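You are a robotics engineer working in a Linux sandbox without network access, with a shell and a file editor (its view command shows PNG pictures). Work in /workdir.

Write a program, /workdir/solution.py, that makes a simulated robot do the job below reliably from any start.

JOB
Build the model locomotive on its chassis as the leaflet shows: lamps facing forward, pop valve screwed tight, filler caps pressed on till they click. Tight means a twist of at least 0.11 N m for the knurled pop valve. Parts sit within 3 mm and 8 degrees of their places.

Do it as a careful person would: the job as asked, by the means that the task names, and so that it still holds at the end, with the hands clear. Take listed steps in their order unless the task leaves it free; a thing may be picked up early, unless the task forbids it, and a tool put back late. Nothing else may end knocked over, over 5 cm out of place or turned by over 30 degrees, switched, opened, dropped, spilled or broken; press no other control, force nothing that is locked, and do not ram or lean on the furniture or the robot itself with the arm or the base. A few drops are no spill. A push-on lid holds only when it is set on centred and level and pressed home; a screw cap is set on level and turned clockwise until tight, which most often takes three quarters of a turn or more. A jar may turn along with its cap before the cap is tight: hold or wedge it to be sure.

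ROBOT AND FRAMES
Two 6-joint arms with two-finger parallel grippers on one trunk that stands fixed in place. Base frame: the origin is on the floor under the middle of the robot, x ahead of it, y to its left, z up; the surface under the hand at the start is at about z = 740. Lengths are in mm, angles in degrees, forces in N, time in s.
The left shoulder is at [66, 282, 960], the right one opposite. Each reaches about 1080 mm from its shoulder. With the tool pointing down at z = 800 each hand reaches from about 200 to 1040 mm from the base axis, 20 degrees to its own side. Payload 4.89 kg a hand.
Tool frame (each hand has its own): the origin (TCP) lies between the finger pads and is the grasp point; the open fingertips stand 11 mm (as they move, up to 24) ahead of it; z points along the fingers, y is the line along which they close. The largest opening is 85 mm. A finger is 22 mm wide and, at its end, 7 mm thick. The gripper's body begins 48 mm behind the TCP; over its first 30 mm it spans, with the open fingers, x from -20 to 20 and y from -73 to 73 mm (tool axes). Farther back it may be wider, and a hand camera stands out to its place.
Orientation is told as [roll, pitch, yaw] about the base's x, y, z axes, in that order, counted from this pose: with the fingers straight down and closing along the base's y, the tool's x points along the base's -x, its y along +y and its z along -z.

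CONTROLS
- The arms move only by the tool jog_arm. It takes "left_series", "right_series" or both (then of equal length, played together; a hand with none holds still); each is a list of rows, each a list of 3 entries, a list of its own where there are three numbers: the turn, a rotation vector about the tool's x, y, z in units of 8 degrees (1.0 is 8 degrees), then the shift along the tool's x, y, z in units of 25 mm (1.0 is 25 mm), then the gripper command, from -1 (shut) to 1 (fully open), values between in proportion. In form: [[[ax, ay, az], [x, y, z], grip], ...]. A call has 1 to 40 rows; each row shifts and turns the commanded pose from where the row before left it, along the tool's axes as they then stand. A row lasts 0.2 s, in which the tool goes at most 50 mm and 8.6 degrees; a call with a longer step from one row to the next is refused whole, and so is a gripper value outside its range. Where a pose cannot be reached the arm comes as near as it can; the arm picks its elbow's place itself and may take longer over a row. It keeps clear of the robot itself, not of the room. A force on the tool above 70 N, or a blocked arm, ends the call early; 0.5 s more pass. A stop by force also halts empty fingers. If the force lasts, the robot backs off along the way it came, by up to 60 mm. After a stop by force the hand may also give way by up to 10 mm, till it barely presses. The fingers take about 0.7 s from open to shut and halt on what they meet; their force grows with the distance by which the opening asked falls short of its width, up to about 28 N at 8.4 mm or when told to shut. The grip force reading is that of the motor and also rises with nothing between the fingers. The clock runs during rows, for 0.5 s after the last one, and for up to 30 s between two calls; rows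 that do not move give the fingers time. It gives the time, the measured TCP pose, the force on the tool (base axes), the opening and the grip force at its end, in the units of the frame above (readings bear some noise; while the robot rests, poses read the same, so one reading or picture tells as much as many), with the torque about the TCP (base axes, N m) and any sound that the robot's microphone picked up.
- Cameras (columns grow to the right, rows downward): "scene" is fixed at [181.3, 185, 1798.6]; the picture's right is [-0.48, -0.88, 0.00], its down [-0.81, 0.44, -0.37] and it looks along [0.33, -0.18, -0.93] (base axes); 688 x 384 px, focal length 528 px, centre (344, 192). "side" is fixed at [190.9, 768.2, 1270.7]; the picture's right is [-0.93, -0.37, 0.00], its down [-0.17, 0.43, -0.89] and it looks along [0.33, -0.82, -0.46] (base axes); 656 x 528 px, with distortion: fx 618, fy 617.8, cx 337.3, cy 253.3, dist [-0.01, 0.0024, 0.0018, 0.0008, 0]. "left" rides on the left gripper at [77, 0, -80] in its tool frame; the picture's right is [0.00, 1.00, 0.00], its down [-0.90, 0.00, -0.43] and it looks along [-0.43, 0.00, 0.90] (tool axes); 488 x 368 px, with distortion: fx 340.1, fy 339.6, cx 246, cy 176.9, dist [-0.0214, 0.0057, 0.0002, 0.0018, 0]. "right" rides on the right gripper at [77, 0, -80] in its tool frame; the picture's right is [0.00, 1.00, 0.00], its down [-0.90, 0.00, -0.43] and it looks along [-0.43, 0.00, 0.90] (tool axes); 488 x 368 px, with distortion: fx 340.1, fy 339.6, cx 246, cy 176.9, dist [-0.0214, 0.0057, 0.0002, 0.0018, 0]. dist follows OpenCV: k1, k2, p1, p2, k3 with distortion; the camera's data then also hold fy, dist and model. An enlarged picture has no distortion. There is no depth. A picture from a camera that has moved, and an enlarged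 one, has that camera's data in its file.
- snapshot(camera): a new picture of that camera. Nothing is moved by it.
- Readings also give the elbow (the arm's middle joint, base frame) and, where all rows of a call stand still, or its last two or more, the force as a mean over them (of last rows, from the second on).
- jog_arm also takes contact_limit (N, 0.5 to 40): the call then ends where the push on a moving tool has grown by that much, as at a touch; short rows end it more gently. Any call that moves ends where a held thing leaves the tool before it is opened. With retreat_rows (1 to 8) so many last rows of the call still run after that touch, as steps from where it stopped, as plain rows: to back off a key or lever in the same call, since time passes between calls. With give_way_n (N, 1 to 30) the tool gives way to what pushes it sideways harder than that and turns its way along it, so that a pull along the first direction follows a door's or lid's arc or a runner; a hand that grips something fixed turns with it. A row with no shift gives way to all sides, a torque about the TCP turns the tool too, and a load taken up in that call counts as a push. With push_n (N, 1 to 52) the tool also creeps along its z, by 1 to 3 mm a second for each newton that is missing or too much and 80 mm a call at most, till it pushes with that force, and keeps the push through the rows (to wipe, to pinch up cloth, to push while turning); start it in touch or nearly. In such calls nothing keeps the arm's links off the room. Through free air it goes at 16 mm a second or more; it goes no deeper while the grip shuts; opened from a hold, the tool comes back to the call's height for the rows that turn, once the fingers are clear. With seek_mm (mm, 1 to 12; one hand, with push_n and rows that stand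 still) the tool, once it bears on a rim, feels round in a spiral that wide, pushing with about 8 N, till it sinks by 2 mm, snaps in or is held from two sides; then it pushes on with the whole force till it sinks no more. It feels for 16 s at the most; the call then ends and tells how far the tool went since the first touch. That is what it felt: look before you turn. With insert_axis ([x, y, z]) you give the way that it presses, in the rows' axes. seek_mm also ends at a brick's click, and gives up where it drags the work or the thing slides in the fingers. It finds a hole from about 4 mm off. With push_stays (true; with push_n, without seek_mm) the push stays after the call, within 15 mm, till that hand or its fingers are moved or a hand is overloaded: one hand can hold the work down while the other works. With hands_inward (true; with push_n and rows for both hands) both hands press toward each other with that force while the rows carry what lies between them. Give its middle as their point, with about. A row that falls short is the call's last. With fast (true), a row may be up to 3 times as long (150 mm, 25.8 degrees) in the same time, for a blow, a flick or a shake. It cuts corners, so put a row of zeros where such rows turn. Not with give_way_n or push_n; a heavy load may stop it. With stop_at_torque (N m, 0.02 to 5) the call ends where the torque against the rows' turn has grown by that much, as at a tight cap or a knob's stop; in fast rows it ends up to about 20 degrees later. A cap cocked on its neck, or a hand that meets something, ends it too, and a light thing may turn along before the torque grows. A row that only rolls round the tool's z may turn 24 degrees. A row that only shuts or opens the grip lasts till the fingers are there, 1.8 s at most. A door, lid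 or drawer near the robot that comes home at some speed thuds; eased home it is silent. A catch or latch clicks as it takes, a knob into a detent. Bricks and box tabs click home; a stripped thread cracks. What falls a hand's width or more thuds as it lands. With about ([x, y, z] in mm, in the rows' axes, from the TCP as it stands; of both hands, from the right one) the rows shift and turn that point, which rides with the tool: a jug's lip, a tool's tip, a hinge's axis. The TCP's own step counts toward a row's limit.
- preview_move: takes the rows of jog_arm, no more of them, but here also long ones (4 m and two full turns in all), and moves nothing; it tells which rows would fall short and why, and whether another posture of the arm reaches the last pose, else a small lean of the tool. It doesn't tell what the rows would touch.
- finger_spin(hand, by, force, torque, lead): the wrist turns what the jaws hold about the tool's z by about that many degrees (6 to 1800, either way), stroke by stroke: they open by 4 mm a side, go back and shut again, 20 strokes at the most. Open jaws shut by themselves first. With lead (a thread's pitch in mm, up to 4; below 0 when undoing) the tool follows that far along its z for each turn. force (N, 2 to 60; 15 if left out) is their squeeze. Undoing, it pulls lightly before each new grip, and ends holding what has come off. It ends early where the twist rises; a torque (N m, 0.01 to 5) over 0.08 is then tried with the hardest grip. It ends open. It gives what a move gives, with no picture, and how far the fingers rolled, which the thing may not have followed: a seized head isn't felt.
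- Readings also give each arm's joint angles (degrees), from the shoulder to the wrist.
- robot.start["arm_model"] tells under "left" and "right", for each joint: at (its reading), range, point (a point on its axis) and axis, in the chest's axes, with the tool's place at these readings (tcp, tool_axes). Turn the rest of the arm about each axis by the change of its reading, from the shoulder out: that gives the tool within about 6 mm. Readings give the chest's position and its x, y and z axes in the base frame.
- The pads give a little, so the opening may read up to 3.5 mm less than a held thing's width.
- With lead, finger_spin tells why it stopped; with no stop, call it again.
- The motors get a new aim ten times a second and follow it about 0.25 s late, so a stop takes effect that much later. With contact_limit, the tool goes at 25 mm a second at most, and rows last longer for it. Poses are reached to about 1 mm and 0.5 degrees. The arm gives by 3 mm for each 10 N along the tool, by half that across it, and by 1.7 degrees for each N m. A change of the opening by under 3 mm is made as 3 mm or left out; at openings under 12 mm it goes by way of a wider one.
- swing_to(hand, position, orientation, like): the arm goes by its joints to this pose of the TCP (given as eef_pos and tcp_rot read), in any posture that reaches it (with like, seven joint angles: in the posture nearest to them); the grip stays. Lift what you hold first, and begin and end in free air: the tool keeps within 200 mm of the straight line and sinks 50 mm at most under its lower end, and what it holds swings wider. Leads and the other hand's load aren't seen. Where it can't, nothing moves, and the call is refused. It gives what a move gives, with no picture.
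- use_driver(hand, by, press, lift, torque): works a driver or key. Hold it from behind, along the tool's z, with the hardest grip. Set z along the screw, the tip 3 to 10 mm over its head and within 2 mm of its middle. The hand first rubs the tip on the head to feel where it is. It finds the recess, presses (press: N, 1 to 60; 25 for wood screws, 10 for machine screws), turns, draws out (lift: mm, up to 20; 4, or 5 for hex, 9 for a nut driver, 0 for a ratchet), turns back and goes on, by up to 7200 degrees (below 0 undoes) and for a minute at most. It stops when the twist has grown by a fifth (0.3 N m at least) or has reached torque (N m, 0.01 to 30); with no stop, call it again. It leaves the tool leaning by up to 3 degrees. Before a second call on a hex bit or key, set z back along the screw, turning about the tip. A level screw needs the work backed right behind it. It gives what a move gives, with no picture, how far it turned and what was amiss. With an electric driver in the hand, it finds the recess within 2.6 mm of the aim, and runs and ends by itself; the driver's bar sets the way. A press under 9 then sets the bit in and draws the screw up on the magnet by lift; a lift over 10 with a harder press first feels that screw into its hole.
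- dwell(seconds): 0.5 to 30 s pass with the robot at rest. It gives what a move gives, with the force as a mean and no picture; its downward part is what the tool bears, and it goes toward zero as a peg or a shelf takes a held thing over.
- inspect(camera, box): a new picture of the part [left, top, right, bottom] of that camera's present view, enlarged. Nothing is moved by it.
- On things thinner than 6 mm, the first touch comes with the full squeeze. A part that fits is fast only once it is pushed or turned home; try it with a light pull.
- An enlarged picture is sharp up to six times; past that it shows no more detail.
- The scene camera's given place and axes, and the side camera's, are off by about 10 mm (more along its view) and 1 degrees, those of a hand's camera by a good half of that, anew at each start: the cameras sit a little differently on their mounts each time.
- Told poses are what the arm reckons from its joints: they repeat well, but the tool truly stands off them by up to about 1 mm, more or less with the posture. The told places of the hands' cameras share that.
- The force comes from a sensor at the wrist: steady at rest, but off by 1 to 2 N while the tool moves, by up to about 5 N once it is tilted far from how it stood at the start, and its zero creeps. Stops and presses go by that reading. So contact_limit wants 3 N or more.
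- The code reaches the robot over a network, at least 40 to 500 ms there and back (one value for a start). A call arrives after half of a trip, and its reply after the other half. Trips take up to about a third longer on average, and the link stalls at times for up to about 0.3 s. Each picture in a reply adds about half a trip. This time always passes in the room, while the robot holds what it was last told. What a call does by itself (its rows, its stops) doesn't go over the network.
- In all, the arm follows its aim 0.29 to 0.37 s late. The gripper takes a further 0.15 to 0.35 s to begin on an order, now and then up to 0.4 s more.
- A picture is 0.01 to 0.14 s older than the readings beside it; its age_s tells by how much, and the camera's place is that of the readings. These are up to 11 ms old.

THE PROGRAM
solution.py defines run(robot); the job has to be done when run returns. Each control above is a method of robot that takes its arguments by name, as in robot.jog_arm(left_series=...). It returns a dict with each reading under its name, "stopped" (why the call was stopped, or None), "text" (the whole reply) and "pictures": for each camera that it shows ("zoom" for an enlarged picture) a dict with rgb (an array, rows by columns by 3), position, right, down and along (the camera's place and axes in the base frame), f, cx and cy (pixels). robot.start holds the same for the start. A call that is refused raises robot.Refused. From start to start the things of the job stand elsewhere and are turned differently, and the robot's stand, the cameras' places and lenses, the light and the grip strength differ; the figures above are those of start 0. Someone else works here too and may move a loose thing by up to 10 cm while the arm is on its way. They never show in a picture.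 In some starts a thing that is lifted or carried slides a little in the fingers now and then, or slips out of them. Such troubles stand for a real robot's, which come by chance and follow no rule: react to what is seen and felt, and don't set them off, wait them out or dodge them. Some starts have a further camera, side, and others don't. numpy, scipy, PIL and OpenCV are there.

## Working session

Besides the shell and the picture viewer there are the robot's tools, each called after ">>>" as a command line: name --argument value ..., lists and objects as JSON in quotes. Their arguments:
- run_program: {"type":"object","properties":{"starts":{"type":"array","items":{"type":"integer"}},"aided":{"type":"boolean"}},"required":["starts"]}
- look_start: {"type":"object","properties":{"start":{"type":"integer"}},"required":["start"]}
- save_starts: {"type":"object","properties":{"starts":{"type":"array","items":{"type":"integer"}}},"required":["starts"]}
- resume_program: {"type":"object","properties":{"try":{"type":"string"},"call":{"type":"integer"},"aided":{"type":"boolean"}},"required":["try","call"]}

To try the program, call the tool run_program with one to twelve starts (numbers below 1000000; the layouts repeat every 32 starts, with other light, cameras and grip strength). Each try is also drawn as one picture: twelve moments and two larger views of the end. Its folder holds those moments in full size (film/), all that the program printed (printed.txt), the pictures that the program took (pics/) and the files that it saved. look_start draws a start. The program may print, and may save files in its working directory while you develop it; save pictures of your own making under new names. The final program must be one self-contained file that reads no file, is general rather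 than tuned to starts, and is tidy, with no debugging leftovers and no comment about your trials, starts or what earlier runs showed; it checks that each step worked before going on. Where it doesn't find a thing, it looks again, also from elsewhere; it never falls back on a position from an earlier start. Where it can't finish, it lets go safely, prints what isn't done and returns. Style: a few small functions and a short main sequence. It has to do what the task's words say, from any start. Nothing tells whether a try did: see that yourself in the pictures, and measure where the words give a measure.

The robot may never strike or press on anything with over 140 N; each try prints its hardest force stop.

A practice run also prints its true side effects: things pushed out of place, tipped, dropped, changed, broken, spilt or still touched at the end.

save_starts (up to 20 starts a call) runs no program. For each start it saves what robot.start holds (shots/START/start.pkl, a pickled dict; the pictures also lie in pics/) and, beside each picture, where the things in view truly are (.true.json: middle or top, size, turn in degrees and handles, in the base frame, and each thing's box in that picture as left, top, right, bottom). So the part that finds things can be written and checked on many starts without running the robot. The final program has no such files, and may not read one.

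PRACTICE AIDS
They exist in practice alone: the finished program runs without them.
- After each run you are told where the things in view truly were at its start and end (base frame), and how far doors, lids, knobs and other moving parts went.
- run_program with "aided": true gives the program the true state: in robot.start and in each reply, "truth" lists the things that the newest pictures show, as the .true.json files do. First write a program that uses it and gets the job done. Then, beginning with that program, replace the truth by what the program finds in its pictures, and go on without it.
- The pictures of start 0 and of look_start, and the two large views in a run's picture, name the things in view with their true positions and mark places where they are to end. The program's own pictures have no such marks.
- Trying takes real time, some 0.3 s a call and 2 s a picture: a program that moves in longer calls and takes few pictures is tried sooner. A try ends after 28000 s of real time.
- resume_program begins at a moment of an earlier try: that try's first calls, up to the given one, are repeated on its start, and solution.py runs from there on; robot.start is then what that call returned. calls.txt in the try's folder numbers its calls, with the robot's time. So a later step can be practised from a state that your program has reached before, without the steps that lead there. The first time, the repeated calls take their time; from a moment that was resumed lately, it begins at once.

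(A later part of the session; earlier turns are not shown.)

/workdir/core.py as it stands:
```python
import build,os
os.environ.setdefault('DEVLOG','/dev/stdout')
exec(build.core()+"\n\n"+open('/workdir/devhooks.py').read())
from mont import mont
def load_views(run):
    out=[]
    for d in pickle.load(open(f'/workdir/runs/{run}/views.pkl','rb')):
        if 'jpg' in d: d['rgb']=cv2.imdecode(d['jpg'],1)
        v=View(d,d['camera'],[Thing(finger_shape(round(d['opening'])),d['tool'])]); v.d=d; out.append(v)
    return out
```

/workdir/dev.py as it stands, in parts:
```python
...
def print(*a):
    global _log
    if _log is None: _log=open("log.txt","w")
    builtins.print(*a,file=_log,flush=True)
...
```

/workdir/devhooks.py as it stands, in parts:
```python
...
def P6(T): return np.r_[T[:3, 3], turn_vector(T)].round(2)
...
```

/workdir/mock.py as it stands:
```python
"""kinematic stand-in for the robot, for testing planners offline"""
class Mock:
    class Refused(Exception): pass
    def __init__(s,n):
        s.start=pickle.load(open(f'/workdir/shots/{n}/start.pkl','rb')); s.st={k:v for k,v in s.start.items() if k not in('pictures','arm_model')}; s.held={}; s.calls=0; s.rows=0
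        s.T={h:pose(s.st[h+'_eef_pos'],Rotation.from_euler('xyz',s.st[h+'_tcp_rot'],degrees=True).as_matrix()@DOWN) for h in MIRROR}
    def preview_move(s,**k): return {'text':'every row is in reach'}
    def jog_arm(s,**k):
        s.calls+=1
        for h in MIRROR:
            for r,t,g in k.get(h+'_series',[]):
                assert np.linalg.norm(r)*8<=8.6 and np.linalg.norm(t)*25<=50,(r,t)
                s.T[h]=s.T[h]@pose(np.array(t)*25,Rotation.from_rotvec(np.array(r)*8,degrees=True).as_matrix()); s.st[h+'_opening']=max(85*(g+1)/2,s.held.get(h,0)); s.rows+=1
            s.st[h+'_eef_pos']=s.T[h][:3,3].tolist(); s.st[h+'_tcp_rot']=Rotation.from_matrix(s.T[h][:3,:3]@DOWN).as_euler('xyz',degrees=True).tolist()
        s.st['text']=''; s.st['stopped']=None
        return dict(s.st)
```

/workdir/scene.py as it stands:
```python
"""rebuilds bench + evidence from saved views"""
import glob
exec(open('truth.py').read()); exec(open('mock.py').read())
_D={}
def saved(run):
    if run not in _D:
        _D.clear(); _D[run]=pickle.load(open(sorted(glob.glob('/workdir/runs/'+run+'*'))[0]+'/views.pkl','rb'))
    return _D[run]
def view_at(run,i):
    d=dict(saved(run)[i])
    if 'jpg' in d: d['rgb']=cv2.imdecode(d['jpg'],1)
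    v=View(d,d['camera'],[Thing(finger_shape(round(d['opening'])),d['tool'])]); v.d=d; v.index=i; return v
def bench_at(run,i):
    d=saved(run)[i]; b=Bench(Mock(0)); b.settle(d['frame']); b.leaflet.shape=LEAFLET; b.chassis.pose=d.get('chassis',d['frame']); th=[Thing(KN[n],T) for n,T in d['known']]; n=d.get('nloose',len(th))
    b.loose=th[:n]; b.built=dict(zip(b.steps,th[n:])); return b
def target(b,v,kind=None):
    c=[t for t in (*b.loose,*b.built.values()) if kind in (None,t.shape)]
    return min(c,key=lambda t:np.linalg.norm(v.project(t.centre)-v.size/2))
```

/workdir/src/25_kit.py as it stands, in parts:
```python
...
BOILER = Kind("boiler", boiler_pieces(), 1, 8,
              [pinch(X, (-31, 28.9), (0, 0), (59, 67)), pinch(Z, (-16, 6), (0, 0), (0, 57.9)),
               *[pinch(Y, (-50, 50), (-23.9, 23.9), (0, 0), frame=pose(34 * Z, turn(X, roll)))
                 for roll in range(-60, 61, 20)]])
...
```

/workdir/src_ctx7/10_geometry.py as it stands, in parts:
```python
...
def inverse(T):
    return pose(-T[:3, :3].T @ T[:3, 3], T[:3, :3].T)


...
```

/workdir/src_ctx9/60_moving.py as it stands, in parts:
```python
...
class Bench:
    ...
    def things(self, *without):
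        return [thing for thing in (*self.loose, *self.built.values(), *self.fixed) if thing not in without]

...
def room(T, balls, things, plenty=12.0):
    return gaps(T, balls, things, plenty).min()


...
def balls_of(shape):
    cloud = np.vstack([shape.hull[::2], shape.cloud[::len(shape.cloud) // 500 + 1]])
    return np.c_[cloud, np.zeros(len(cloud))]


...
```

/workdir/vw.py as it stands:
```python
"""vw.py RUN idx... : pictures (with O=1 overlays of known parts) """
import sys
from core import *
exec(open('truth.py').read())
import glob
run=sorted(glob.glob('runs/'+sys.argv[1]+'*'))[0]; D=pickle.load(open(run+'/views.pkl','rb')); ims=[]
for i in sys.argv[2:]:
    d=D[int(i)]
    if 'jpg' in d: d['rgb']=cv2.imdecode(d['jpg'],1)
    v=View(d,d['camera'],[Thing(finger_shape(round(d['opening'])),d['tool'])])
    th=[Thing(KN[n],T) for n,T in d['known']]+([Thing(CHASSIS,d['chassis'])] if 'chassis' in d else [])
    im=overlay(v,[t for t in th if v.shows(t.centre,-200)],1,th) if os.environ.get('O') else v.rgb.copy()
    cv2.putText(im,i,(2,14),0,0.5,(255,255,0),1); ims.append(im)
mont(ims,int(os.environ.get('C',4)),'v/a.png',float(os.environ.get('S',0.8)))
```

>>> run_program --starts '[32,33,35,36,39,41]'

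```text
start 32: the program ran to its end; ended at 1498 s after 806 calls; force stops 0; side effects: none; picture: runs/024_start32/film.png
truly, at the start (base frame, mm): side tank middle [558.0, 347.0, 758.0], turned 45.0 degrees; side tank middle [379.0, 60.0, 765.0], turned 110.0 degrees; green boiler middle [656.0, 249.0, 785.0], turned -83.0 degrees; black smokebox middle [630.0, -283.0, 786.0], turned -90.0 degrees; smokebox door middle [416.0, -85.0, 768.0], turned -74.0 degrees; copper capped chimney middle [642.0, -351.0, 772.0], turned 22.0 degrees; brass dome middle [571.0, -464.0, 755.0], turned 88.0 degrees; red gas tank middle [352.0, -155.0, 751.0], turned -88.0 degrees; cab front middle [533.0, 142.0, 797.0], turned -90.0 degrees; coal bunker middle [533.0, 227.0, 797.0], turned -90.0 degrees; cab roof middle [425.0, -472.0, 753.0], turned 78.0 degrees; front buffer middle [406.0, -35.0, 756.0], turned -40.0 degrees; white head lamp middle [624.0, 125.0, 761.0], turned 171.0 degrees; front buffer middle [465.0, -161.0, 757.0], turned -5.0 degrees; white head lamp middle [660.0, -96.0, 761.0], turned 59.0 degrees; tank filler cap middle [501.0, 60.0, 755.0], turned -154.0 degrees
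truly, at the end (base frame, mm): side tank middle [541.0, -80.0, 839.0], turned 90.0 degrees; side tank middle [620.0, -80.0, 839.0], turned -90.0 degrees; green boiler middle [691.0, 117.0, 771.0], turned -110.0 degrees; black smokebox middle [630.0, -283.0, 786.0], turned -90.0 degrees; smokebox door middle [416.0, -85.0, 768.0], turned -74.0 degrees; copper capped chimney middle [642.0, -351.0, 772.0], turned 22.0 degrees; brass dome middle [571.0, -464.0, 755.0], turned 88.0 degrees; red gas tank middle [352.0, -155.0, 751.0], turned -88.0 degrees; cab front middle [533.0, 142.0, 797.0], turned -90.0 degrees; coal bunker middle [533.0, 227.0, 797.0], turned -90.0 degrees; cab roof middle [425.0, -472.0, 753.0], turned 78.0 degrees; front buffer middle [406.0, -35.0, 757.0], turned -40.0 degrees; white head lamp middle [430.0, 41.0, 761.0], turned -169.0 degrees; front buffer middle [465.0, -161.0, 757.0], turned -5.0 degrees; tank filler cap middle [541.0, -80.0, 858.0], turned -156.0 degrees; tank filler cap middle [620.0, -80.0, 858.0], turned -135.0 degrees
Setback: the side tank has left the fingers.
Setback: the filler cap has left the fingers.
Setback: the boiler has left the fingers.
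Setback: the lamp has left the fingers.
Setback: the boiler cannot be gripped where it lies.
Setback: the boiler cannot be gripped where it lies.
Setback: the boiler cannot be gripped where it lies.
Setback: the boiler cannot be gripped where it lies.
Setback: the boiler cannot be gripped where it lies.
Setback: the boiler cannot be gripped where it lies.
Setback: the boiler cannot be gripped where it lies.
Setback: the boiler cannot be gripped where it lies.
Setback: the boiler cannot be gripped where it lies.
Setback: the boiler cannot be gripped where it lies.
Setback: the boiler cannot be gripped where it lies.
Setback: the boiler cannot be gripped where it lies.
Setback: the boiler cannot be gripped where it lies.
Setback: the boiler cannot be gripped where it lies.
Setback: the boiler cannot be gripped where it lies.
Setback: the boiler cannot be gripped where it lies.
Setback: the boiler cannot be gripped where it lies.
Stopped: the boiler could not be put on.
Not done: boiler, smokebox, chimney, dome, pop valve, smokebox door, gas tank, coal bunker, cab front, cab roof, buffer, buffer, lamp, lamp.

start 33: the program ran to its end; ended at 3460 s after 1640 calls; force stops 0; side effects: loco smokebox was dropped, not set down; loco tank0 was dropped, not set down; loco cab was dropped, not set down; loco gas was dropped, not set down; picture: runs/024_start33/film.png
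truly, at the start (base frame, mm): side tank middle [453.0, 140.0, 767.0], turned 57.0 degrees; side tank middle [535.0, 31.0, 767.0], turned 147.0 degrees; green boiler middle [538.0, 344.0, 776.0], turned -160.0 degrees; black smokebox middle [944.0, -90.0, 786.0], turned -124.0 degrees; smokebox door middle [849.0, -206.0, 768.0], turned 168.0 degrees; copper capped chimney middle [1026.0, -104.0, 772.0], turned -89.0 degrees; brass dome middle [1053.0, -152.0, 764.0], turned 128.0 degrees; red gas tank middle [766.0, -163.0, 771.0], turned 31.0 degrees; cab front middle [595.0, 159.0, 797.0], turned -45.0 degrees; coal bunker middle [535.0, 219.0, 797.0], turned -45.0 degrees; cab roof middle [945.0, -317.0, 759.0], turned 115.0 degrees; front buffer middle [792.0, -129.0, 757.0], turned -37.0 degrees; white head lamp middle [441.0, 75.0, 749.0], turned -94.0 degrees; front buffer middle [653.0, -146.0, 747.0], turned -1.0 degrees; white head lamp middle [616.0, 8.0, 761.0], turned 128.0 degrees; tank filler cap middle [660.0, 26.0, 755.0], turned -45.0 degrees
truly, at the end (base frame, mm): side tank middle [758.0, 7.0, 839.0], turned -45.0 degrees; side tank middle [813.0, 63.0, 839.0], turned 135.0 degrees; green boiler middle [789.0, 32.0, 857.0], turned -44.0 degrees; black smokebox middle [843.0, -22.0, 858.0], turned -44.0 degrees; smokebox door middle [858.0, -36.0, 855.0], turned -44.0 degrees; copper capped chimney middle [842.0, -22.0, 906.0], turned -89.0 degrees; brass dome middle [805.0, 16.0, 895.0], turned 140.0 degrees; red gas tank middle [727.0, 94.0, 843.0], turned -69.0 degrees; cab front middle [743.0, 78.0, 869.0], turned 135.0 degrees; coal bunker middle [707.0, 114.0, 869.0], turned -45.0 degrees; cab roof middle [728.0, 93.0, 919.0],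 turned 135.0 degrees; front buffer middle [850.0, -74.0, 807.0], turned -46.0 degrees; white head lamp middle [836.0, -73.0, 833.0], turned -45.0 degrees; front buffer middle [895.0, -29.0, 807.0], turned -44.0 degrees; white head lamp middle [894.0, -15.0, 833.0], turned -45.0 degrees; tank filler cap middle [813.0, 63.0, 858.0], turned -96.0 degrees
Setback: the side tank has left the fingers.
Setback: the boiler has left the fingers.
Setback: the smokebox has left the fingers.
Setback: the smokebox door has left the fingers.
Setback: the gas tank has left the fingers.
Setback: the coal bunker has left the fingers.
Setback: the cab front has left the fingers.
Setback: the buffer has left the fingers.
Setback: the lamp has left the fingers.
Setback: the lamp has left the fingers.
The locomotive is built.

start 35: the program ran to its end; ended at 2575 s after 1544 calls; force stops 0; side effects: none; picture: runs/024_start35/film.png
truly, at the start (base frame, mm): side tank middle [256.0, 240.0, 767.0], turned -127.0 degrees; side tank middle [290.0, 96.0, 767.0], turned 92.0 degrees; green boiler middle [513.0, 242.0, 785.0], turned 41.0 degrees; black smokebox middle [274.0, -206.0, 786.0], turned -16.0 degrees; smokebox door middle [394.0, -260.0, 768.0], turned -113.0 degrees; copper capped chimney middle [504.0, -474.0, 763.0], turned -79.0 degrees; brass dome middle [458.0, -348.0, 764.0], turned -17.0 degrees; red gas tank middle [251.0, -136.0, 771.0], turned 106.0 degrees; cab front middle [383.0, 142.0, 797.0], turned -90.0 degrees; coal bunker middle [383.0, 227.0, 797.0], turned -90.0 degrees; cab roof middle [270.0, -441.0, 758.0], turned 72.0 degrees; front buffer middle [307.0, -297.0, 757.0], turned 161.0 degrees; white head lamp middle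 [473.0, 106.0, 761.0], turned 78.0 degrees; front buffer middle [291.0, -24.0, 756.0], turned -79.0 degrees; white head lamp middle [522.0, -4.0, 761.0], turned 105.0 degrees; tank filler cap middle [381.0, 95.0, 755.0], turned -26.0 degrees
truly, at the end (base frame, mm): side tank middle [391.0, -80.0, 839.0], turned -90.0 degrees; side tank middle [469.0, -80.0, 839.0], turned 90.0 degrees; green boiler middle [430.0, -85.0, 857.0], turned -90.0 degrees; black smokebox middle [198.0, -190.0, 760.0], turned -177.0 degrees; smokebox door middle [394.0, -260.0, 768.0], turned -113.0 degrees; copper capped chimney middle [504.0, -474.0, 763.0], turned -79.0 degrees; brass dome middle [458.0, -348.0, 764.0], turned -17.0 degrees; red gas tank middle [310.0, -121.0, 771.0], turned 91.0 degrees; cab front middle [383.0, 91.0, 767.0], turned -90.0 degrees; coal bunker middle [383.0, 208.0, 797.0], turned -90.0 degrees; cab roof middle [270.0, -441.0, 758.0], turned 73.0 degrees; front buffer middle [307.0, -297.0, 757.0], turned 161.0 degrees; white head lamp middle [489.0, 119.0, 761.0], turned 38.0 degrees; front buffer middle [291.0, -24.0, 757.0], turned -79.0 degrees; white head lamp middle [401.0, -399.0, 761.0], turned 85.0 degrees; tank filler cap middle [469.0, -80.0, 858.0], turned 172.0 degrees
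Setback: the side tank has left the fingers.
Setback: the side tank has left the fingers.
Setback: the side tank has left the fingers.
Setback: the fingers met something on their way to the filler cap.
Setback: the fingers met something on their way to the filler cap.
Setback: the fingers met something on their way to the filler cap.
Setback: the fingers met something on their way to the filler cap.
Setback: the fingers met something on their way to the filler cap.
Setback: the filler cap has left the fingers.
Setback: the fingers met something on their way to the filler cap.
Setback: the fingers did not close on the filler cap.
Setback: the fingers did not close on the filler cap.
Setback: the boiler has left the fingers.
Setback: the smokebox has left the fingers.
Setback: the smokebox cannot be gripped where it lies.
Setback: the smokebox cannot be gripped where it lies.
Setback: the smokebox cannot be gripped where it lies.
Setback: the smokebox cannot be gripped where it lies.
Setback: the smokebox cannot be gripped where it lies.
Setback: the smokebox cannot be gripped where it lies.
Setback: the smokebox cannot be gripped where it lies.
Setback: the smokebox cannot be gripped where it lies.
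Setback: the smokebox cannot be gripped where it lies.
Setback: the smokebox cannot be gripped where it lies.
Setback: the smokebox cannot be gripped where it lies.
Setback: the smokebox cannot be gripped where it lies.
Setback: the smokebox cannot be gripped where it lies.
Setback: the smokebox cannot be gripped where it lies.
Setback: the smokebox cannot be gripped where it lies.
Setback: the smokebox cannot be gripped where it lies.
Setback: the smokebox cannot be gripped where it lies.
Setback: the smokebox cannot be gripped where it lies.
Stopped: the smokebox could not be put on.
Not done: filler cap, smokebox, chimney, dome, pop valve, smokebox door, gas tank, coal bunker, cab front, cab roof, buffer, buffer, lamp, lamp.

start 36: the program ran to its end; ended at 3381 s after 1819 calls; force stops 0; side effects: loco buffer1 on the floor; picture: runs/024_start36/film.png
truly, at the start (base frame, mm): side tank middle [427.0, 262.0, 767.0], turned -90.0 degrees; side tank middle [415.0, 63.0, 767.0], turned 91.0 degrees; green boiler middle [456.0, 386.0, 776.0], turned -126.0 degrees; black smokebox middle [630.0, -233.0, 786.0], turned -90.0 degrees; smokebox door middle [530.0, -258.0, 777.0], turned -90.0 degrees; copper capped chimney middle [706.0, -313.0, 763.0], turned -58.0 degrees; brass dome middle [564.0, -421.0, 755.0], turned 63.0 degrees; red gas tank middle [357.0, 143.0, 751.0], turned -90.0 degrees; cab front middle [533.0, 192.0, 797.0], turned -90.0 degrees; coal bunker middle [533.0, 277.0, 797.0], turned -90.0 degrees; cab roof middle [473.0, -338.0, 765.0], turned -90.0 degrees; front buffer middle [411.0, -157.0, 756.0], turned -93.0 degrees; white head lamp middle [459.0, 141.0, 761.0], turned -24.0 degrees; front buffer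 middle [408.0, -94.0, 757.0], turned -130.0 degrees; white head lamp middle [622.0, -189.0, 761.0], turned 174.0 degrees; tank filler cap middle [570.0, 150.0, 755.0], turned 83.0 degrees
truly, at the end (base frame, mm): side tank middle [542.0, -30.0, 839.0], turned 90.0 degrees; side tank middle [620.0, -30.0, 839.0], turned 90.0 degrees; green boiler middle [580.0, -35.0, 857.0], turned -90.0 degrees; black smokebox middle [581.0, -111.0, 858.0], turned -90.0 degrees; smokebox door middle [581.0, -131.0, 855.0], turned -90.0 degrees; copper capped chimney middle [581.0, -111.0, 906.0], turned 136.0 degrees; brass dome middle [580.0, -57.0, 895.0], turned 109.0 degrees; red gas tank middle [581.0, 53.0, 843.0], turned 124.0 degrees; cab front middle [581.0, 30.0, 869.0], turned -90.0 degrees; coal bunker middle [580.0, 81.0, 869.0], turned -90.0 degrees; cab roof middle [581.0, 52.0, 919.0], turned 90.0 degrees; front buffer middle [613.0, -152.0, 807.0], turned -90.0 degrees; white head lamp middle [540.0, -142.0, 833.0], turned -91.0 degrees; front buffer middle [374.0, -102.0, 8.0], turned 165.0 degrees; white head lamp middle [621.0, -142.0, 833.0], turned -90.0 degrees; tank filler cap middle [542.0, -30.0, 858.0], turned 168.0 degrees
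Setback: the side tank has left the fingers.
Setback: the filler cap has left the fingers.
Setback: the filler cap has left the fingers.
Setback: the chimney has left the fingers.
Setback: the gas tank has left the fingers.
Setback: the coal bunker has left the fingers.
Setback: something is in the way of the coal bunker.
Setback: the cab roof has left the fingers.
Setback: the buffer has left the fingers.
Not done: buffer.

start 39: the program ran to its end; ended at 2594 s after 1372 calls; force stops 0; side effects: none; picture: runs/024_start39/film.png
truly, at the start (base frame, mm): side tank middle [470.0, 134.0, 767.0], turned -45.0 degrees; side tank middle [600.0, 11.0, 767.0], turned 139.0 degrees; green boiler middle [644.0, 265.0, 785.0], turned -45.0 degrees; black smokebox middle [964.0, -109.0, 786.0], turned -148.0 degrees; smokebox door middle [863.0, -113.0, 768.0], turned 26.0 degrees; copper capped chimney middle [918.0, -184.0, 772.0], turned 12.0 degrees; brass dome middle [1084.0, -245.0, 755.0], turned 128.0 degrees; red gas tank middle [653.0, -153.0, 751.0], turned 131.0 degrees; cab front middle [595.0, 159.0, 797.0], turned -45.0 degrees; coal bunker middle [535.0, 219.0, 797.0], turned -45.0 degrees; cab roof middle [945.0, -293.0, 762.0], turned 158.0 degrees; front buffer middle [717.0, -160.0, 757.0], turned 122.0 degrees; white head lamp middle [797.0, -239.0, 761.0], turned -8.0 degrees; front buffer middle [806.0, -147.0, 756.0], turned -28.0 degrees; white head lamp middle [737.0, 201.0, 761.0], turned -62.0 degrees; tank filler cap middle [598.0, 115.0, 755.0], turned -45.0 degrees
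truly, at the end (base frame, mm): side tank middle [758.0, 8.0, 839.0], turned -45.0 degrees; side tank middle [813.0, 63.0, 839.0], turned 135.0 degrees; green boiler middle [789.0, 32.0, 857.0], turned -45.0 degrees; black smokebox middle [842.0, -22.0, 858.0], turned -46.0 degrees; smokebox door middle [856.0, -36.0, 855.0], turned -45.0 degrees; copper capped chimney middle [842.0, -22.0, 906.0], turned 70.0 degrees; brass dome middle [805.0, 17.0, 895.0], turned 67.0 degrees; red gas tank middle [727.0, 94.0, 843.0], turned 19.0 degrees; cab front middle [743.0, 78.0, 869.0], turned 135.0 degrees; coal bunker middle [706.0, 114.0, 869.0], turned -44.0 degrees; cab roof middle [726.0, 93.0, 919.0], turned 134.0 degrees; front buffer middle [894.0, -28.0, 807.0], turned -45.0 degrees; white head lamp middle [893.0, -15.0, 833.0], turned -45.0 degrees; front buffer middle [849.0, -74.0, 807.0], turned -45.0 degrees; white head lamp middle [835.0, -73.0, 833.0], turned -44.0 degrees; tank filler cap middle [758.0, 8.0, 858.0], turned -171.0 degrees
Setback: the side tank is no longer where it was.
Setback: the filler cap has left the fingers.
Setback: the filler cap has left the fingers.
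Setback: no free way for the hand.
Not set down yet: the smokebox has left the fingers.
Setback: the pop valve has left the fingers.
Setback: the coal bunker has left the fingers.
Setback: the cab front has left the fingers.
Setback: the buffer has left the fingers.
The locomotive is built.

start 41: the program ran to its end; ended at 4349 s after 2424 calls; force stops 0; side effects: none; picture: runs/024_start41/film.png
truly, at the start (base frame, mm): side tank middle [603.0, 344.0, 758.0], turned 142.0 degrees; side tank middle [466.0, 61.0, 767.0], turned -36.0 degrees; green boiler middle [703.0, 211.0, 785.0], turned 5.0 degrees; black smokebox middle [703.0, -269.0, 786.0], turned -55.0 degrees; smokebox door middle [580.0, -308.0, 777.0], turned -90.0 degrees; copper capped chimney middle [677.0, -419.0, 772.0], turned 42.0 degrees; brass dome middle [639.0, -484.0, 755.0], turned 144.0 degrees; red gas tank middle [506.0, -61.0, 771.0], turned 111.0 degrees; cab front middle [583.0, 142.0, 797.0], turned -90.0 degrees; coal bunker middle [583.0, 227.0, 797.0], turned -90.0 degrees; cab roof middle [463.0, -394.0, 761.0], turned -152.0 degrees; front buffer middle [484.0, -291.0, 756.0], turned 5.0 degrees; white head lamp middle [456.0, -193.0, 761.0], turned 47.0 degrees; front buffer middle [510.0, -236.0, 756.0], turned 0.0 degrees; white head lamp middle [441.0, -154.0, 761.0], turned -66.0 degrees; tank filler cap middle [551.0, 35.0, 755.0], turned 99.0 degrees
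truly, at the end (base frame, mm): side tank middle [591.0, -80.0, 839.0], turned 90.0 degrees; side tank middle [669.0, -80.0, 839.0], turned 90.0 degrees; green boiler middle [630.0, -85.0, 857.0], turned -91.0 degrees; black smokebox middle [630.0, -161.0, 858.0], turned -92.0 degrees; smokebox door middle [630.0, -182.0, 854.0], turned -92.0 degrees; copper capped chimney middle [630.0, -161.0, 906.0], turned -141.0 degrees; brass dome middle [630.0, -107.0, 895.0], turned 32.0 degrees; red gas tank middle [631.0, 3.0, 843.0], turned -128.0 degrees; cab front middle [631.0, -20.0, 869.0], turned -90.0 degrees; coal bunker middle [571.0, 198.0, 757.0], turned 117.0 degrees; cab roof middle [631.0, 38.0, 844.0], turned 90.0 degrees; front buffer middle [663.0, -202.0, 807.0], turned -90.0 degrees; white head lamp middle [671.0, -192.0, 833.0], turned -90.0 degrees; front buffer middle [599.0, -202.0, 807.0], turned -90.0 degrees; white head lamp middle [589.0, -191.0, 833.0], turned -90.0 degrees; tank filler cap middle [669.0, -80.0, 858.0], turned 113.0 degrees
Setback: something is in the way of the side tank.
Setback: the fingers met something on their way to the side tank.
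Setback: the fingers met something on their way to the side tank.
Setback: the fingers met something on their way to the side tank.
Setback: the filler cap has left the fingers.
Setback: the filler cap has left the fingers.
Setback: the smokebox has left the fingers.
Setback: the dome has left the fingers.
Setback: the fingers met something on their way to the coal bunker.
Setback: the coal bunker has left the fingers.
Setback: the coal bunker would not go on.
Setback: the coal bunker would not go on.
Setback: the coal bunker would not go on.
Setback: the coal bunker would not go on.
Setback: the coal bunker would not go on.
Setback: the coal bunker cannot be gripped where it lies.
Setback: the coal bunker cannot be gripped where it lies.
Setback: the coal bunker cannot be gripped where it lies.
Setback: the coal bunker cannot be gripped where it lies.
Setback: the coal bunker cannot be gripped where it lies.
Setback: the coal bunker cannot be gripped where it lies.
Setback: the coal bunker cannot be gripped where it lies.
Setback: the coal bunker cannot be gripped where it lies.
Setback: the coal bunker cannot be gripped where it lies.
Setback: the coal bunker cannot be gripped where it lies.
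Setback: the coal bunker cannot be gripped where it lies.
Setback: the cab front has left the fingers.
Not done: coal bunker, cab roof.
```

```bash
cd /workdir; W=130 ./S 024 | grep -v "cannot be gripped" | grep -v "has left the"
```

```text
== 024_start32 
500#144 TESTDROP side tank 19 of 29 [-149. -36. 56.]
685#256 seek [0.06 -0.29 2. 0.75 1.35 -0.25] F [0.1 0.7 1.8]
752#303 TESTDROP filler cap 5 of 16 [-140. -80. 64.]
885#395 TESTDROP boiler 13 of 27 [-204. 46. 99.]
963#445 TESTDROP lamp 1 of 36 [-205. 40. -26.]
1645#804 DEADEND the boiler could not be put on
1645#804 STOPPED Traceback (most recent call last):
== 024_start33 [2649 3444 #1638] 
480#142 TESTDROP side tank 8 of 28 [-277. -148. 55.]
735#313 TESTDROP boiler 17 of 52 [-304. 36. 106.]
858#391 TESTDROP smokebox 22 of 37 [71. -45. 172.]
1446#619 seek [-0.35 -0.29 2.24 0.3 0.39 0.3 ] F [-1.4 1.8 0. ]
1759#823 TESTDROP smokebox door 14 of 15 [20. -135. -36.]
1837#904 TESTDROP gas tank 14 of 49 [101. -134. 146.]
1917#983 TESTDROP coal bunker 17 of 20 [-109. 1. 101.]
2115#1112 TESTDROP cab front 9 of 44 [-222. -47. 160.]
2241#1248 TESTDROP buffer 4 of 16 [121. -112. 45.]
2392#1396 TESTDROP lamp 16 of 24 [-127. -136. -44.]
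2551#1529 TESTDROP lamp 5 of 25 [-287. -205. -29.]
   check smokebox door 0.46 292 [0.4 0.24 0.13 0.37 5.89 -0.03]
== 024_start35 
591#175 TESTDROP side tank 16 of 42 [-119. -82. 40.]
1111#510 SETBACK the fingers met something on their way to the filler cap 
1158#538 SETBACK the fingers met something on their way to the filler cap 
1194#560 SETBACK the fingers met something on their way to the filler cap 
1217#583 SETBACK the fingers met something on their way to the filler cap 
1246#605 SETBACK the fingers met something on their way to the filler cap 
1274#632 TESTDROP filler cap 10 of 45 [-132. -114. 15.]
1313#669 SETBACK the fingers met something on their way to the filler cap 
1353#692 SETBACK the fingers did not close on the filler cap 
1562#809 SETBACK the fingers did not close on the filler cap 
1707#969 DEADEND no filler cap was found
1739#1000 TESTDROP boiler 8 of 29 [-304. 79. 100.]
1818#1077 TESTDROP smokebox 7 of 24 [126. -156. 114.]
2505#1542 DEADEND the smokebox could not be put on
2505#1542 STOPPED Traceback (most recent call last):
== 024_start36 [2869 3367 #1817] 
1104#273 TESTDROP side tank 20 of 40 [-150. -98. 75.]
1281#399 TESTDROP filler cap 7 of 21 [-25. -99. 63.]
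1387#488 TESTDROP filler cap 9 of 18 [-120. -20. 63.]
1680#725 TESTDROP chimney 22 of 29 [129. 32. 117.]
2119#1039 TESTDROP gas tank 1 of 32 [-172. -225. -42.]
2182#1117 TESTDROP coal bunker 19 of 20 [-111. -0. 101.]
2234#1166 SETBACK something is in the way of the coal bunker 
2332#1279 TESTDROP cab roof 20 of 39 [158. -65. 139.]
2443#1390 TESTDROP buffer 7 of 20 [135. -147. 18.]
2745#1687 DEADEND no buffer was found
== 024_start39 [2008 2580 #1370] 
435#136 SETBACK the side tank is no longer where it was 
518#201 TESTDROP filler cap 20 of 26 [-2. 17. 58.]
722#346 TESTDROP filler cap 22 of 26 [-10. -41. 63.]
984#518 SETBACK no free way for the hand 
995#521 TESTDROP smokebox 6 of 42 [225. 3. 103.]
1164#661 TESTDROP pop valve 5 of 22 [30. -95. 2.]
1470#883 TESTDROP coal bunker 9 of 20 [-268. -37. 101.]
1544#958 TESTDROP cab front 13 of 44 [-200. -39. 161.]
1762#1157 TESTDROP buffer 11 of 30 [-81. -126. 82.]
   check gas tank 0.0 0 [-0. 0. 0. 0. 0. -0.]
== 024_start41 [3415 4336 #2422] 
421#110 TESTDROP side tank 20 of 31 [-50. -32. 40.]
433#120 SETBACK something is in the way of the side tank 
683#268 SETBACK the fingers met something on their way to the side tank 
710#290 SETBACK the fingers met something on their way to the side tank 
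734#312 SETBACK the fingers met something on their way to the side tank 
840#372 TESTDROP filler cap 2 of 22 [-115. -79. 8.]
1007#480 TESTDROP filler cap 3 of 34 [-188. -50. 45.]
1141#606 TESTDROP smokebox 4 of 20 [189. 74. 55.]
1261#714 TESTDROP dome 10 of 46 [403. 7. 143.]
1702#999 SETBACK the fingers met something on their way to the coal bunker 
1727#1026 TESTDROP coal bunker 5 of 11 [-202. -31. 60.]
1820#1076 seek [-0.19 -0.18 6.15 0.32 -0.03 -0.17] F [1.9 -1.1 5.9]
1847#1086 seek [1.1 0.58 5.92 0.14 0.03 0.33] F [2.2 -0.6 6.7]
1848#1087 SETBACK the coal bunker would not go on 
1938#1140 seek [0.49 0.75 5.73 0.14 -0.14 1.69] F [-0.5 -2.1 8.3]
1969#1150 seek [-0.71 1.62 5.54 0.45 0.48 0.31] F [-0.5 -2.5 4.9]
1970#1151 SETBACK the coal bunker would not go on 
2050#1200 seek [0.27 0.86 5.65 0.14 0.11 0.15] F [0.8 -1.7 5.2]
2079#1210 seek [-0.18 1.55 4. 0.47 0.18 -0.38] F [-0.8 -3.1 7.8]
2080#1211 SETBACK the coal bunker would not go on 
2151#1262 seek [0.75 1.49 5.59 0.28 0.02 0.57] F [3. -2.5 5.7]
2180#1272 seek [0.35 2.29 4.95 0.37 0.12 -2.45] F [0.9 -2.7 6.4]
2181#1273 SETBACK the coal bunker would not go on 
2243#1324 seek [-0.37 0.18 5.74 0.18 0.16 0.68] F [-0.7 -2.5 6.6]
2267#1334 seek [-1.23 0.94 5.55 0.31 0.27 -1.89] F [-0.5 -2.9 5.2]
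2268#1335 SETBACK the coal bunker would not go on 
2629#1678 DEADEND the coal bunker could not be put on
2653#1704 TESTDROP cab front 20 of 33 [108. 8. 185.]
3174#2185 DEADEND no cab roof was found
```

```bash
cd /workdir; W=150 ./L 024_start32 | awk '/TESTDROP boiler/{f=1} f' | grep -v survey | head -48
```

```text
885#395 TESTDROP boiler 13 of 27 [-204. 46. 99.]
886#396 < jog_arm {} {'heard': 'thud'} | heard: thud
887#398 SETBACK the boiler has left the fingers 
888#400 ===== boiler
894#407 chassis anew 112 [0.85 0.85 0.85] [-0.82 0.33 0. 0. 0. 0.4 ] [-0.08 0.07 -0. 0. 0. 0.43]
933#425 examined boiler left 123 0.65 0.51 0.0 [0.4 -0.5 -0.4 -1.4 0. 0.2]
935#425 setting down boiler 6.46 [0. -1. 0.02 23.13] None
936#425 setting down boiler 6.49 [0. -0.93 0.36 11.55] None
936#425 setting down boiler 6.56 [0. -0.93 0.36 14.55] None
937#425 setting down boiler 6.72 [0. -0.95 -0.32 34.79] None
937#425 setting down boiler 7.28 [1. 0. 0. 54.8] None
938#425 setting down boiler 7.42 [-1. 0. 0. 54.8] None
939#425 setting down boiler 7.7 [0.64 0. 0.77 30.73] None
939#425 setting down boiler 7.88 [1. 0. 0. 57.8] None
940#425 as it lies None
948#431 examined lamp left 125 0.68 0.4 1.0 [1.7 -0.1 0. 0.6 0.8 -3.4]
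951#431 as it lies 0.89
951#431 plan left cost 0.89 w 15.8 grip [-0. 0. 30.18] leans [(1.0), (1.0)]
955#438 last look 126 0.75 57 [0.06 -0.01 -0.41] [0.05 -0.12 -0.01]
957#441 gripped lamp opening 16.1 of 15.8 miss [-0.23 -0.22 0.38 0.1 -0.21 0.19] F [0. -0.2 0.1]
959#443 weight lamp 0.13 [0.3 -0.2 -0.9]
963#445 TESTDROP lamp 1 of 36 [-205. 40. -26.]
964#448 SETBACK the lamp has left the fingers 
966#450 ===== boiler
972#457 chassis anew 127 [0.87 0.87 0.87] [-0.02 -0.1 0. 0. -0. 0.01] [-0.1 -0.03 -0. 0. 0. 0.44]
1004#475 examined boiler left 138 0.68 0.51 0.0 [0.1 0.1 0.2 0.2 -0.1 -0. ]
1004#475 setting down boiler 6.46 [0. -1. 0.02 23.13] None
1004#475 setting down boiler 6.49 [0. -0.93 0.36 11.55] None
1005#475 setting down boiler 6.56 [0. -0.93 0.36 14.55] None
1005#475 setting down boiler 6.72 [0. -0.95 -0.32 34.79] None
1005#475 setting down boiler 7.28 [1. 0. 0. 54.8] None
1006#475 setting down boiler 7.42 [-1. 0. 0. 54.8] None
1006#475 setting down boiler 7.7 [0.64 0. 0.77 30.73] None
1006#475 setting down boiler 7.88 [1. 0. 0. 57.8] None
1006#475 as it lies None
1013#481 examined lamp left 140 0.77 0.46 1.0 [0.5 0.3 0.2 1. -1.5 -0.2]
1014#481 as it lies 1.57
1014#481 plan left cost 1.57 w 15.8 grip [-0. 0. 30.18] leans [(1.0), (1.0)]
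1018#488 last look 141 0.78 128 [0.01 -0.02 -0.23] [0.19 0.11 0. ]
1020#491 gripped lamp opening 16.1 of 15.8 miss [0.84 -0.31 0.06 -0.23 0.37 0.09] F [0.2 -0.5 -0.3]
1022#493 weight lamp 0.13 [0.1 -0.6 -1.5]
1028#497 in hand 142 0.7 0.7 [-0.12 0. -0.05] [0. 0.02 -0.01]
1032#501 ===== boiler
1044#508 examined boiler left 144 0.68 0.53 0.0 [0.1 -0. 0. 0.3 -0.2 0. ]
1044#508 setting down boiler 6.46 [0. -1. 0.02 23.13] None
1045#508 setting down boiler 6.49 [0. -0.93 0.36 11.55] None
1045#508 setting down boiler 6.56 [0. -0.93 0.36 14.55] None
1046#508 setting down boiler 6.72 [0. -0.95 -0.32 34.79] None
```

View /workdir/runs/024_start32/film.png

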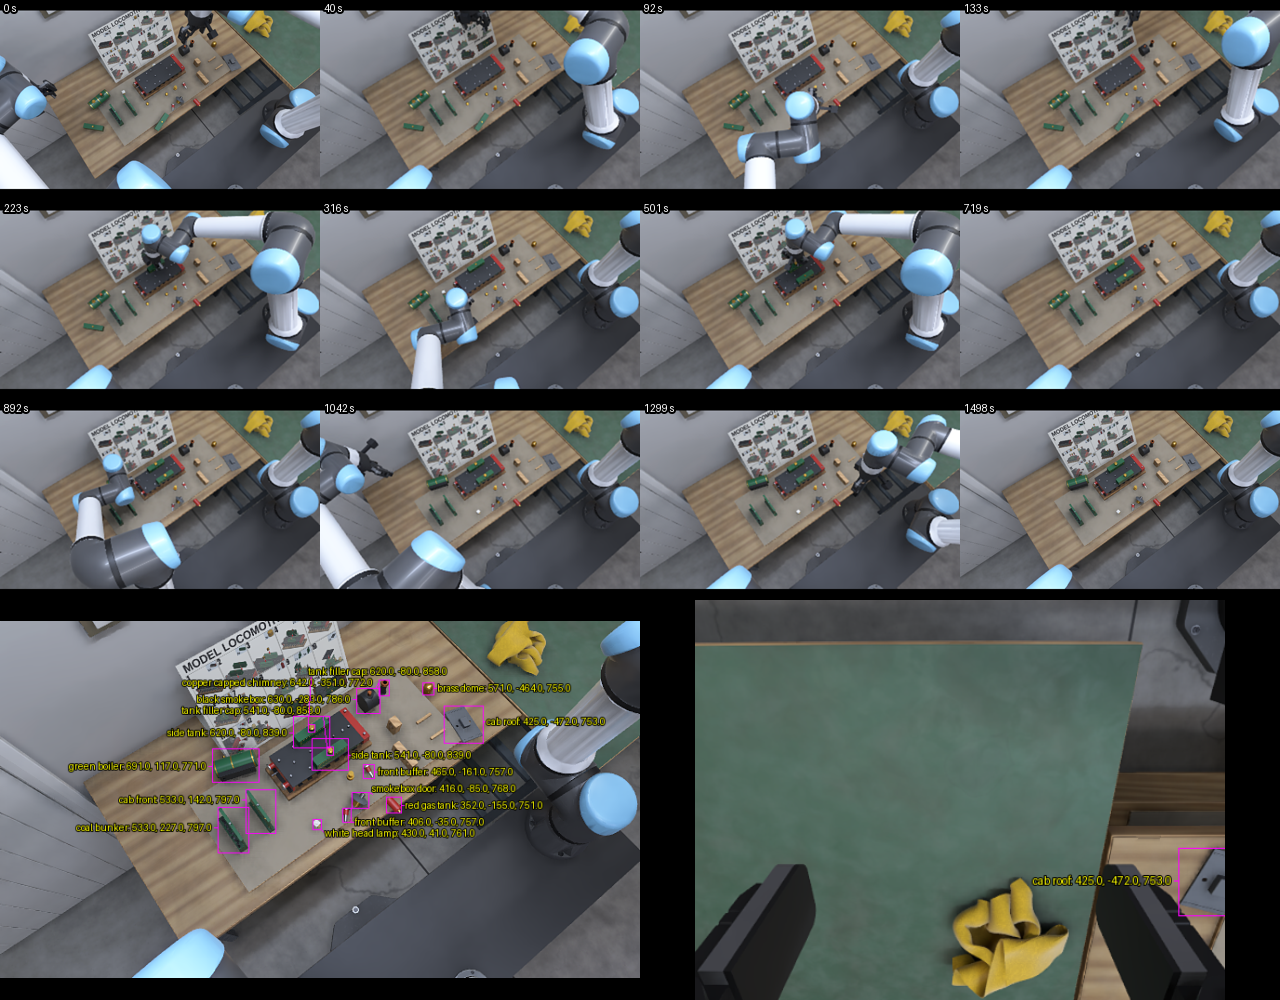

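```bash
cd /workdir; export OMP_NUM_THREADS=1 OPENBLAS_NUM_THREADS=1 DEVLOG=/tmp/x.log; ./L 024_start32 | grep leaflet | head -3; O=1 S=0.7 C=4 python3 vw.py 024_start32 122 123 143 144; cat > t42.py <<'E'
from core import *
exec(open('scene.py').read())
b=bench_at('024_start32',144); p=[t for t in b.loose if t.shape is BOILER][0]
print(P6(inverse(b.frame)@p.pose), (inverse(b.frame)@p.pose)[:3,:3].round(2))
for t in b.things(p):
    r=room(p.pose,balls_of(BOILER),[t],40.)
    if r<40: print(getattr(t.shape,'name',t.shape.half),r)
print(P6(inverse(b.frame)@b.leaflet.pose))
E
python3 t42.py
```

```text
106#90 leaflet [-0. 121. -79. -32.6 -0. 0. ]
1169#606 leaflet [4. 125. -79. -32.6 -0. 0. ]
1424#730 leaflet [2. 125. -79. -32.6 -0. 0. ]
[-210.32   75.64  -44.14  -99.18   11.9   -20.72] [[ 0.93  0.06  0.35]
 [-0.34 -0.19  0.92]
 [ 0.12 -0.98 -0.16]]
[122.95  52.9   17.25] 28.743458587741095
[216.   90.5 159.5] -5.3152849154971875
[141.  57.   7.] 12.323380615845878
[113.    52.    27.25] 24.9413610358896
[ 8.5  53.   12.25] 14.68858886983196
[358.  144.5   4.5] 0.5575434779599533
[548.  271.5  19.5] 0.9694505631898522
[ -0.  121.  -79.  -32.6  -0.    0. ]
```

View /workdir/v/a.png

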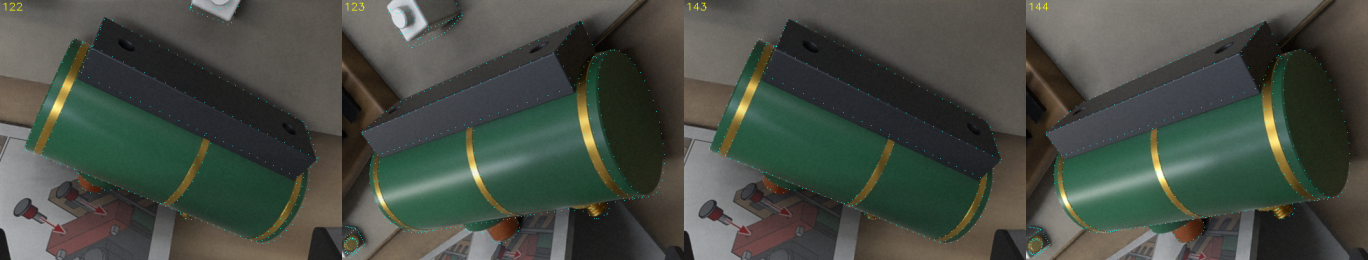

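```bash
cd /workdir; W=170 ./L 024_start35 | awk '/===== filler cap/{f=1} f' | grep -v survey | grep -vE "chassis anew|=====" | head -64 | cut -c1-150
```

```text
1023#437 examined filler cap right 130 0.85 0.92 0.0 [0.2 0.1 0.8 -1.2 1.1 -89.5]
1036#437 plan right cost 2.18 w 16.0 grip [2.06 0. 28.74] leans [(5.0), (5.0)]
1042#442 last look 131 0.83 77 [0. 0. -0.] [0.08 -0.11 -0.01]
1043#445 gripped filler cap opening 16.0 of 16.0 miss [-0.14 -0.2 0.6 0.22 -0.08 -0.31] F [0.3 0.7 0.1]
1045#447 weight filler cap 0.06 [0.6 1.2 -0.7]
1052#451 in hand 132 0.83 0.83 [-0.34 -0.07 -0.18] [-0.03 0.03 -0. ]
1052#452 chassis 133 0.85 147 [0. -0.12 0. ] [0.04 -0. -0. -0. -0. 0.05]
1054#454 touch [-0.22 0.42 1.97 -0.02 0.05 0.04] F [-0.4 1.1 0.9] op 16.0
1060#463 examined filler cap right 135 0.76 0.51 0.0 [-0. 0.1 -0. -0.7 0.8 -2.4]
1060#463 in place? filler cap [-0.18 -0.03 1.95] 1.06
1060#463 in place? filler cap [-0.18 -0.03 1.95] 1.06
1062#468 touched 31.32 [0.6 0.6 1.8]
1065#469 < jog_arm {'push_n': 34, 'insert_axis': [-0.00, -0.00, 0.99]} {'heard': 'snap'} | heard: snap
1065#469 pressed True 30.02 [-6.4 -4.5 34.3]
1070#477 examined filler cap right 137 0.88 0.5 0.0 [0.2 0.3 -0. 1.3 -1. 0.1]
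1070#477 in place? filler cap [-0.36 -0.03 -0.03] 0.62
1080#485 examined filler cap left 139 0.17 0.93 0.0 [-0.3 35.7 13.9 143.7 -60.6 52. ]
1099#503 examined filler cap left 149 0.53 0.91 0.0 [3.7 -2.8 4.7 -69.1 -5.2 63.6]
1106#503 setting down filler cap 8.96 [1. 0. 0. 10.93] 3.12
1106#503 plan left cost 3.12 w 16.0 grip [18.32 0. -5.62] leans [(6.0), (45.0)]
1110#508 last look 150 0.44 89 [-0.01 0.01 -0. ] [0.31 -0.65 -0.01]
1111#510 SETBACK the fingers met something on their way to the filler cap 
1132#527 examined filler cap left 154 0.45 0.84 0.0 [1.6 3. 0.3 30.1 -27.7 57. ]
1140#530 examined filler cap left 155 0.45 0.85 0.0 [0.2 6.1 5. 56.1 55.3 -68.7]
1150#530 setting down filler cap 8.99 [1. 0. 0. 10.93] 5.07
1150#530 plan left cost 5.07 w 16.0 grip [12.22 0. -15.91] leans [(18.0), (60.0)]
1157#536 last look 156 0.56 85 [-0.02 0.01 -0.08] [0.66 -0.34 0. ]
1158#538 SETBACK the fingers met something on their way to the filler cap 
1176#553 examined filler cap left 160 0.5 0.93 0.0 [-1.4 -0.3 -2.6 8.6 -14.3 -1.4]
1187#553 setting down filler cap 9.65 [1. 0. 0. 10.93] 5.95
1187#553 plan left cost 5.95 w 16.0 grip [14.27 0. -14.72] leans [(10.0), (60.0)]
1193#558 last look 161 0.49 84 [0.01 0.01 0.05] [0.48 -0.62 0.01]
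1194#560 SETBACK the fingers met something on their way to the filler cap 
1209#575 examined filler cap left 165 0.46 0.86 0.0 [5.2 -2. 1.6 75.5 5.3 -115.4]
1211#575 setting down filler cap 8.79 [1. 0. 0. 10.93] 3.15
1211#575 plan left cost 3.15 w 16.0 grip [19.58 0. -6.05] leans [(22.0), (30.0)]
1216#581 last look 166 0.42 76 [-0. 0. 0.03] [-0.63 -0.71 -0.03]
1217#583 SETBACK the fingers met something on their way to the filler cap 
1235#598 examined filler cap left 170 0.51 0.89 0.0 [3.3 -0.8 4. -109.6 1.1 106.8]
1240#598 setting down filler cap 8.53 [1. 0. 0. 10.93] 4.49
1240#598 plan left cost 4.49 w 16.0 grip [-18.04 0. -11.71] leans [(27.0), (30.0)]
1245#603 last look 171 0.47 76 [0.01 -0. 0.09] [-0.39 -0.32 -0.01]
1246#605 SETBACK the fingers met something on their way to the filler cap 
1261#620 examined filler cap left 175 0.51 0.92 0.0 [2.3 -0.1 2.4 -96.1 -7.2 123.1]
1262#620 setting down filler cap 9.27 [1. 0. 0. 10.93] 2.97
1262#620 plan left cost 2.97 w 16.0 grip [-19.14 0. -6. ] leans [(44.0), (15.0)]
1265#625 last look 176 0.55 76 [0.01 -0.01 -0. ] [0.07 -0.35 -0.01]
1267#628 gripped filler cap opening 12.2 of 16.0 miss [0.57 0.46 -0.42 0.02 0.3 -0.02] F [3.4 0.3 4.9]
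1269#630 weight filler cap 0.06 [2.6 1. 1.7]
1274#632 TESTDROP filler cap 10 of 45 [-132. -114. 15.]
1275#635 SETBACK the filler cap has left the fingers 
1306#662 examined filler cap left 188 0.51 0.8 0.0 [0.7 1.7 7.2 -0.2 -116. 108.6]
1308#662 setting down filler cap 8.06 [1. 0. 0. 7.93] 4.89
1308#662 plan left cost 4.89 w 13.0 grip [-25.39 -5.38 6.5 ] leans [(30.0), (0.0)]
1312#667 last look 189 0.5 56 [0.02 -0.02 0.18] [-0.13 0.07 -0. ]
1313#669 SETBACK the fingers met something on their way to the filler cap 
1324#684 examined filler cap left 193 0.5 0.8 0.0 [-3.3 4.7 1. 73.4 52.4 -11.2]
1330#684 setting down filler cap 8.87 [1. 0. 0. 10.93] None
1335#684 setting down filler cap 8.93 [1. 0. 0. 7.93] None
1343#684 setting down filler cap 9.22 [1. 0. 0. 13.93] 6.09
1343#684 plan left cost 6.09 w 16.0 grip [-13.91 0. -15.86] leans [(30.0), (30.0)]
1350#689 last look 194 0.51 75 [0. -0.01 0. ] [0.17 0.36 0. ]
1353#692 gripped filler cap opening 18.9 of 16.0 miss [0.56 -0.47 -0.79 0.47 0.23 -0.25] F [-0.6 1.8 1.2]
1353#692 SETBACK the fingers did not close on the filler cap 
```

```bash
cd /workdir; export OMP_NUM_THREADS=1 OPENBLAS_NUM_THREADS=1 DEVLOG=/tmp/x.log; O=1 S=0.6 C=4 python3 vw.py 024_start35 138 139 148 149 150 155 170 188
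```

```text
(no output)
```

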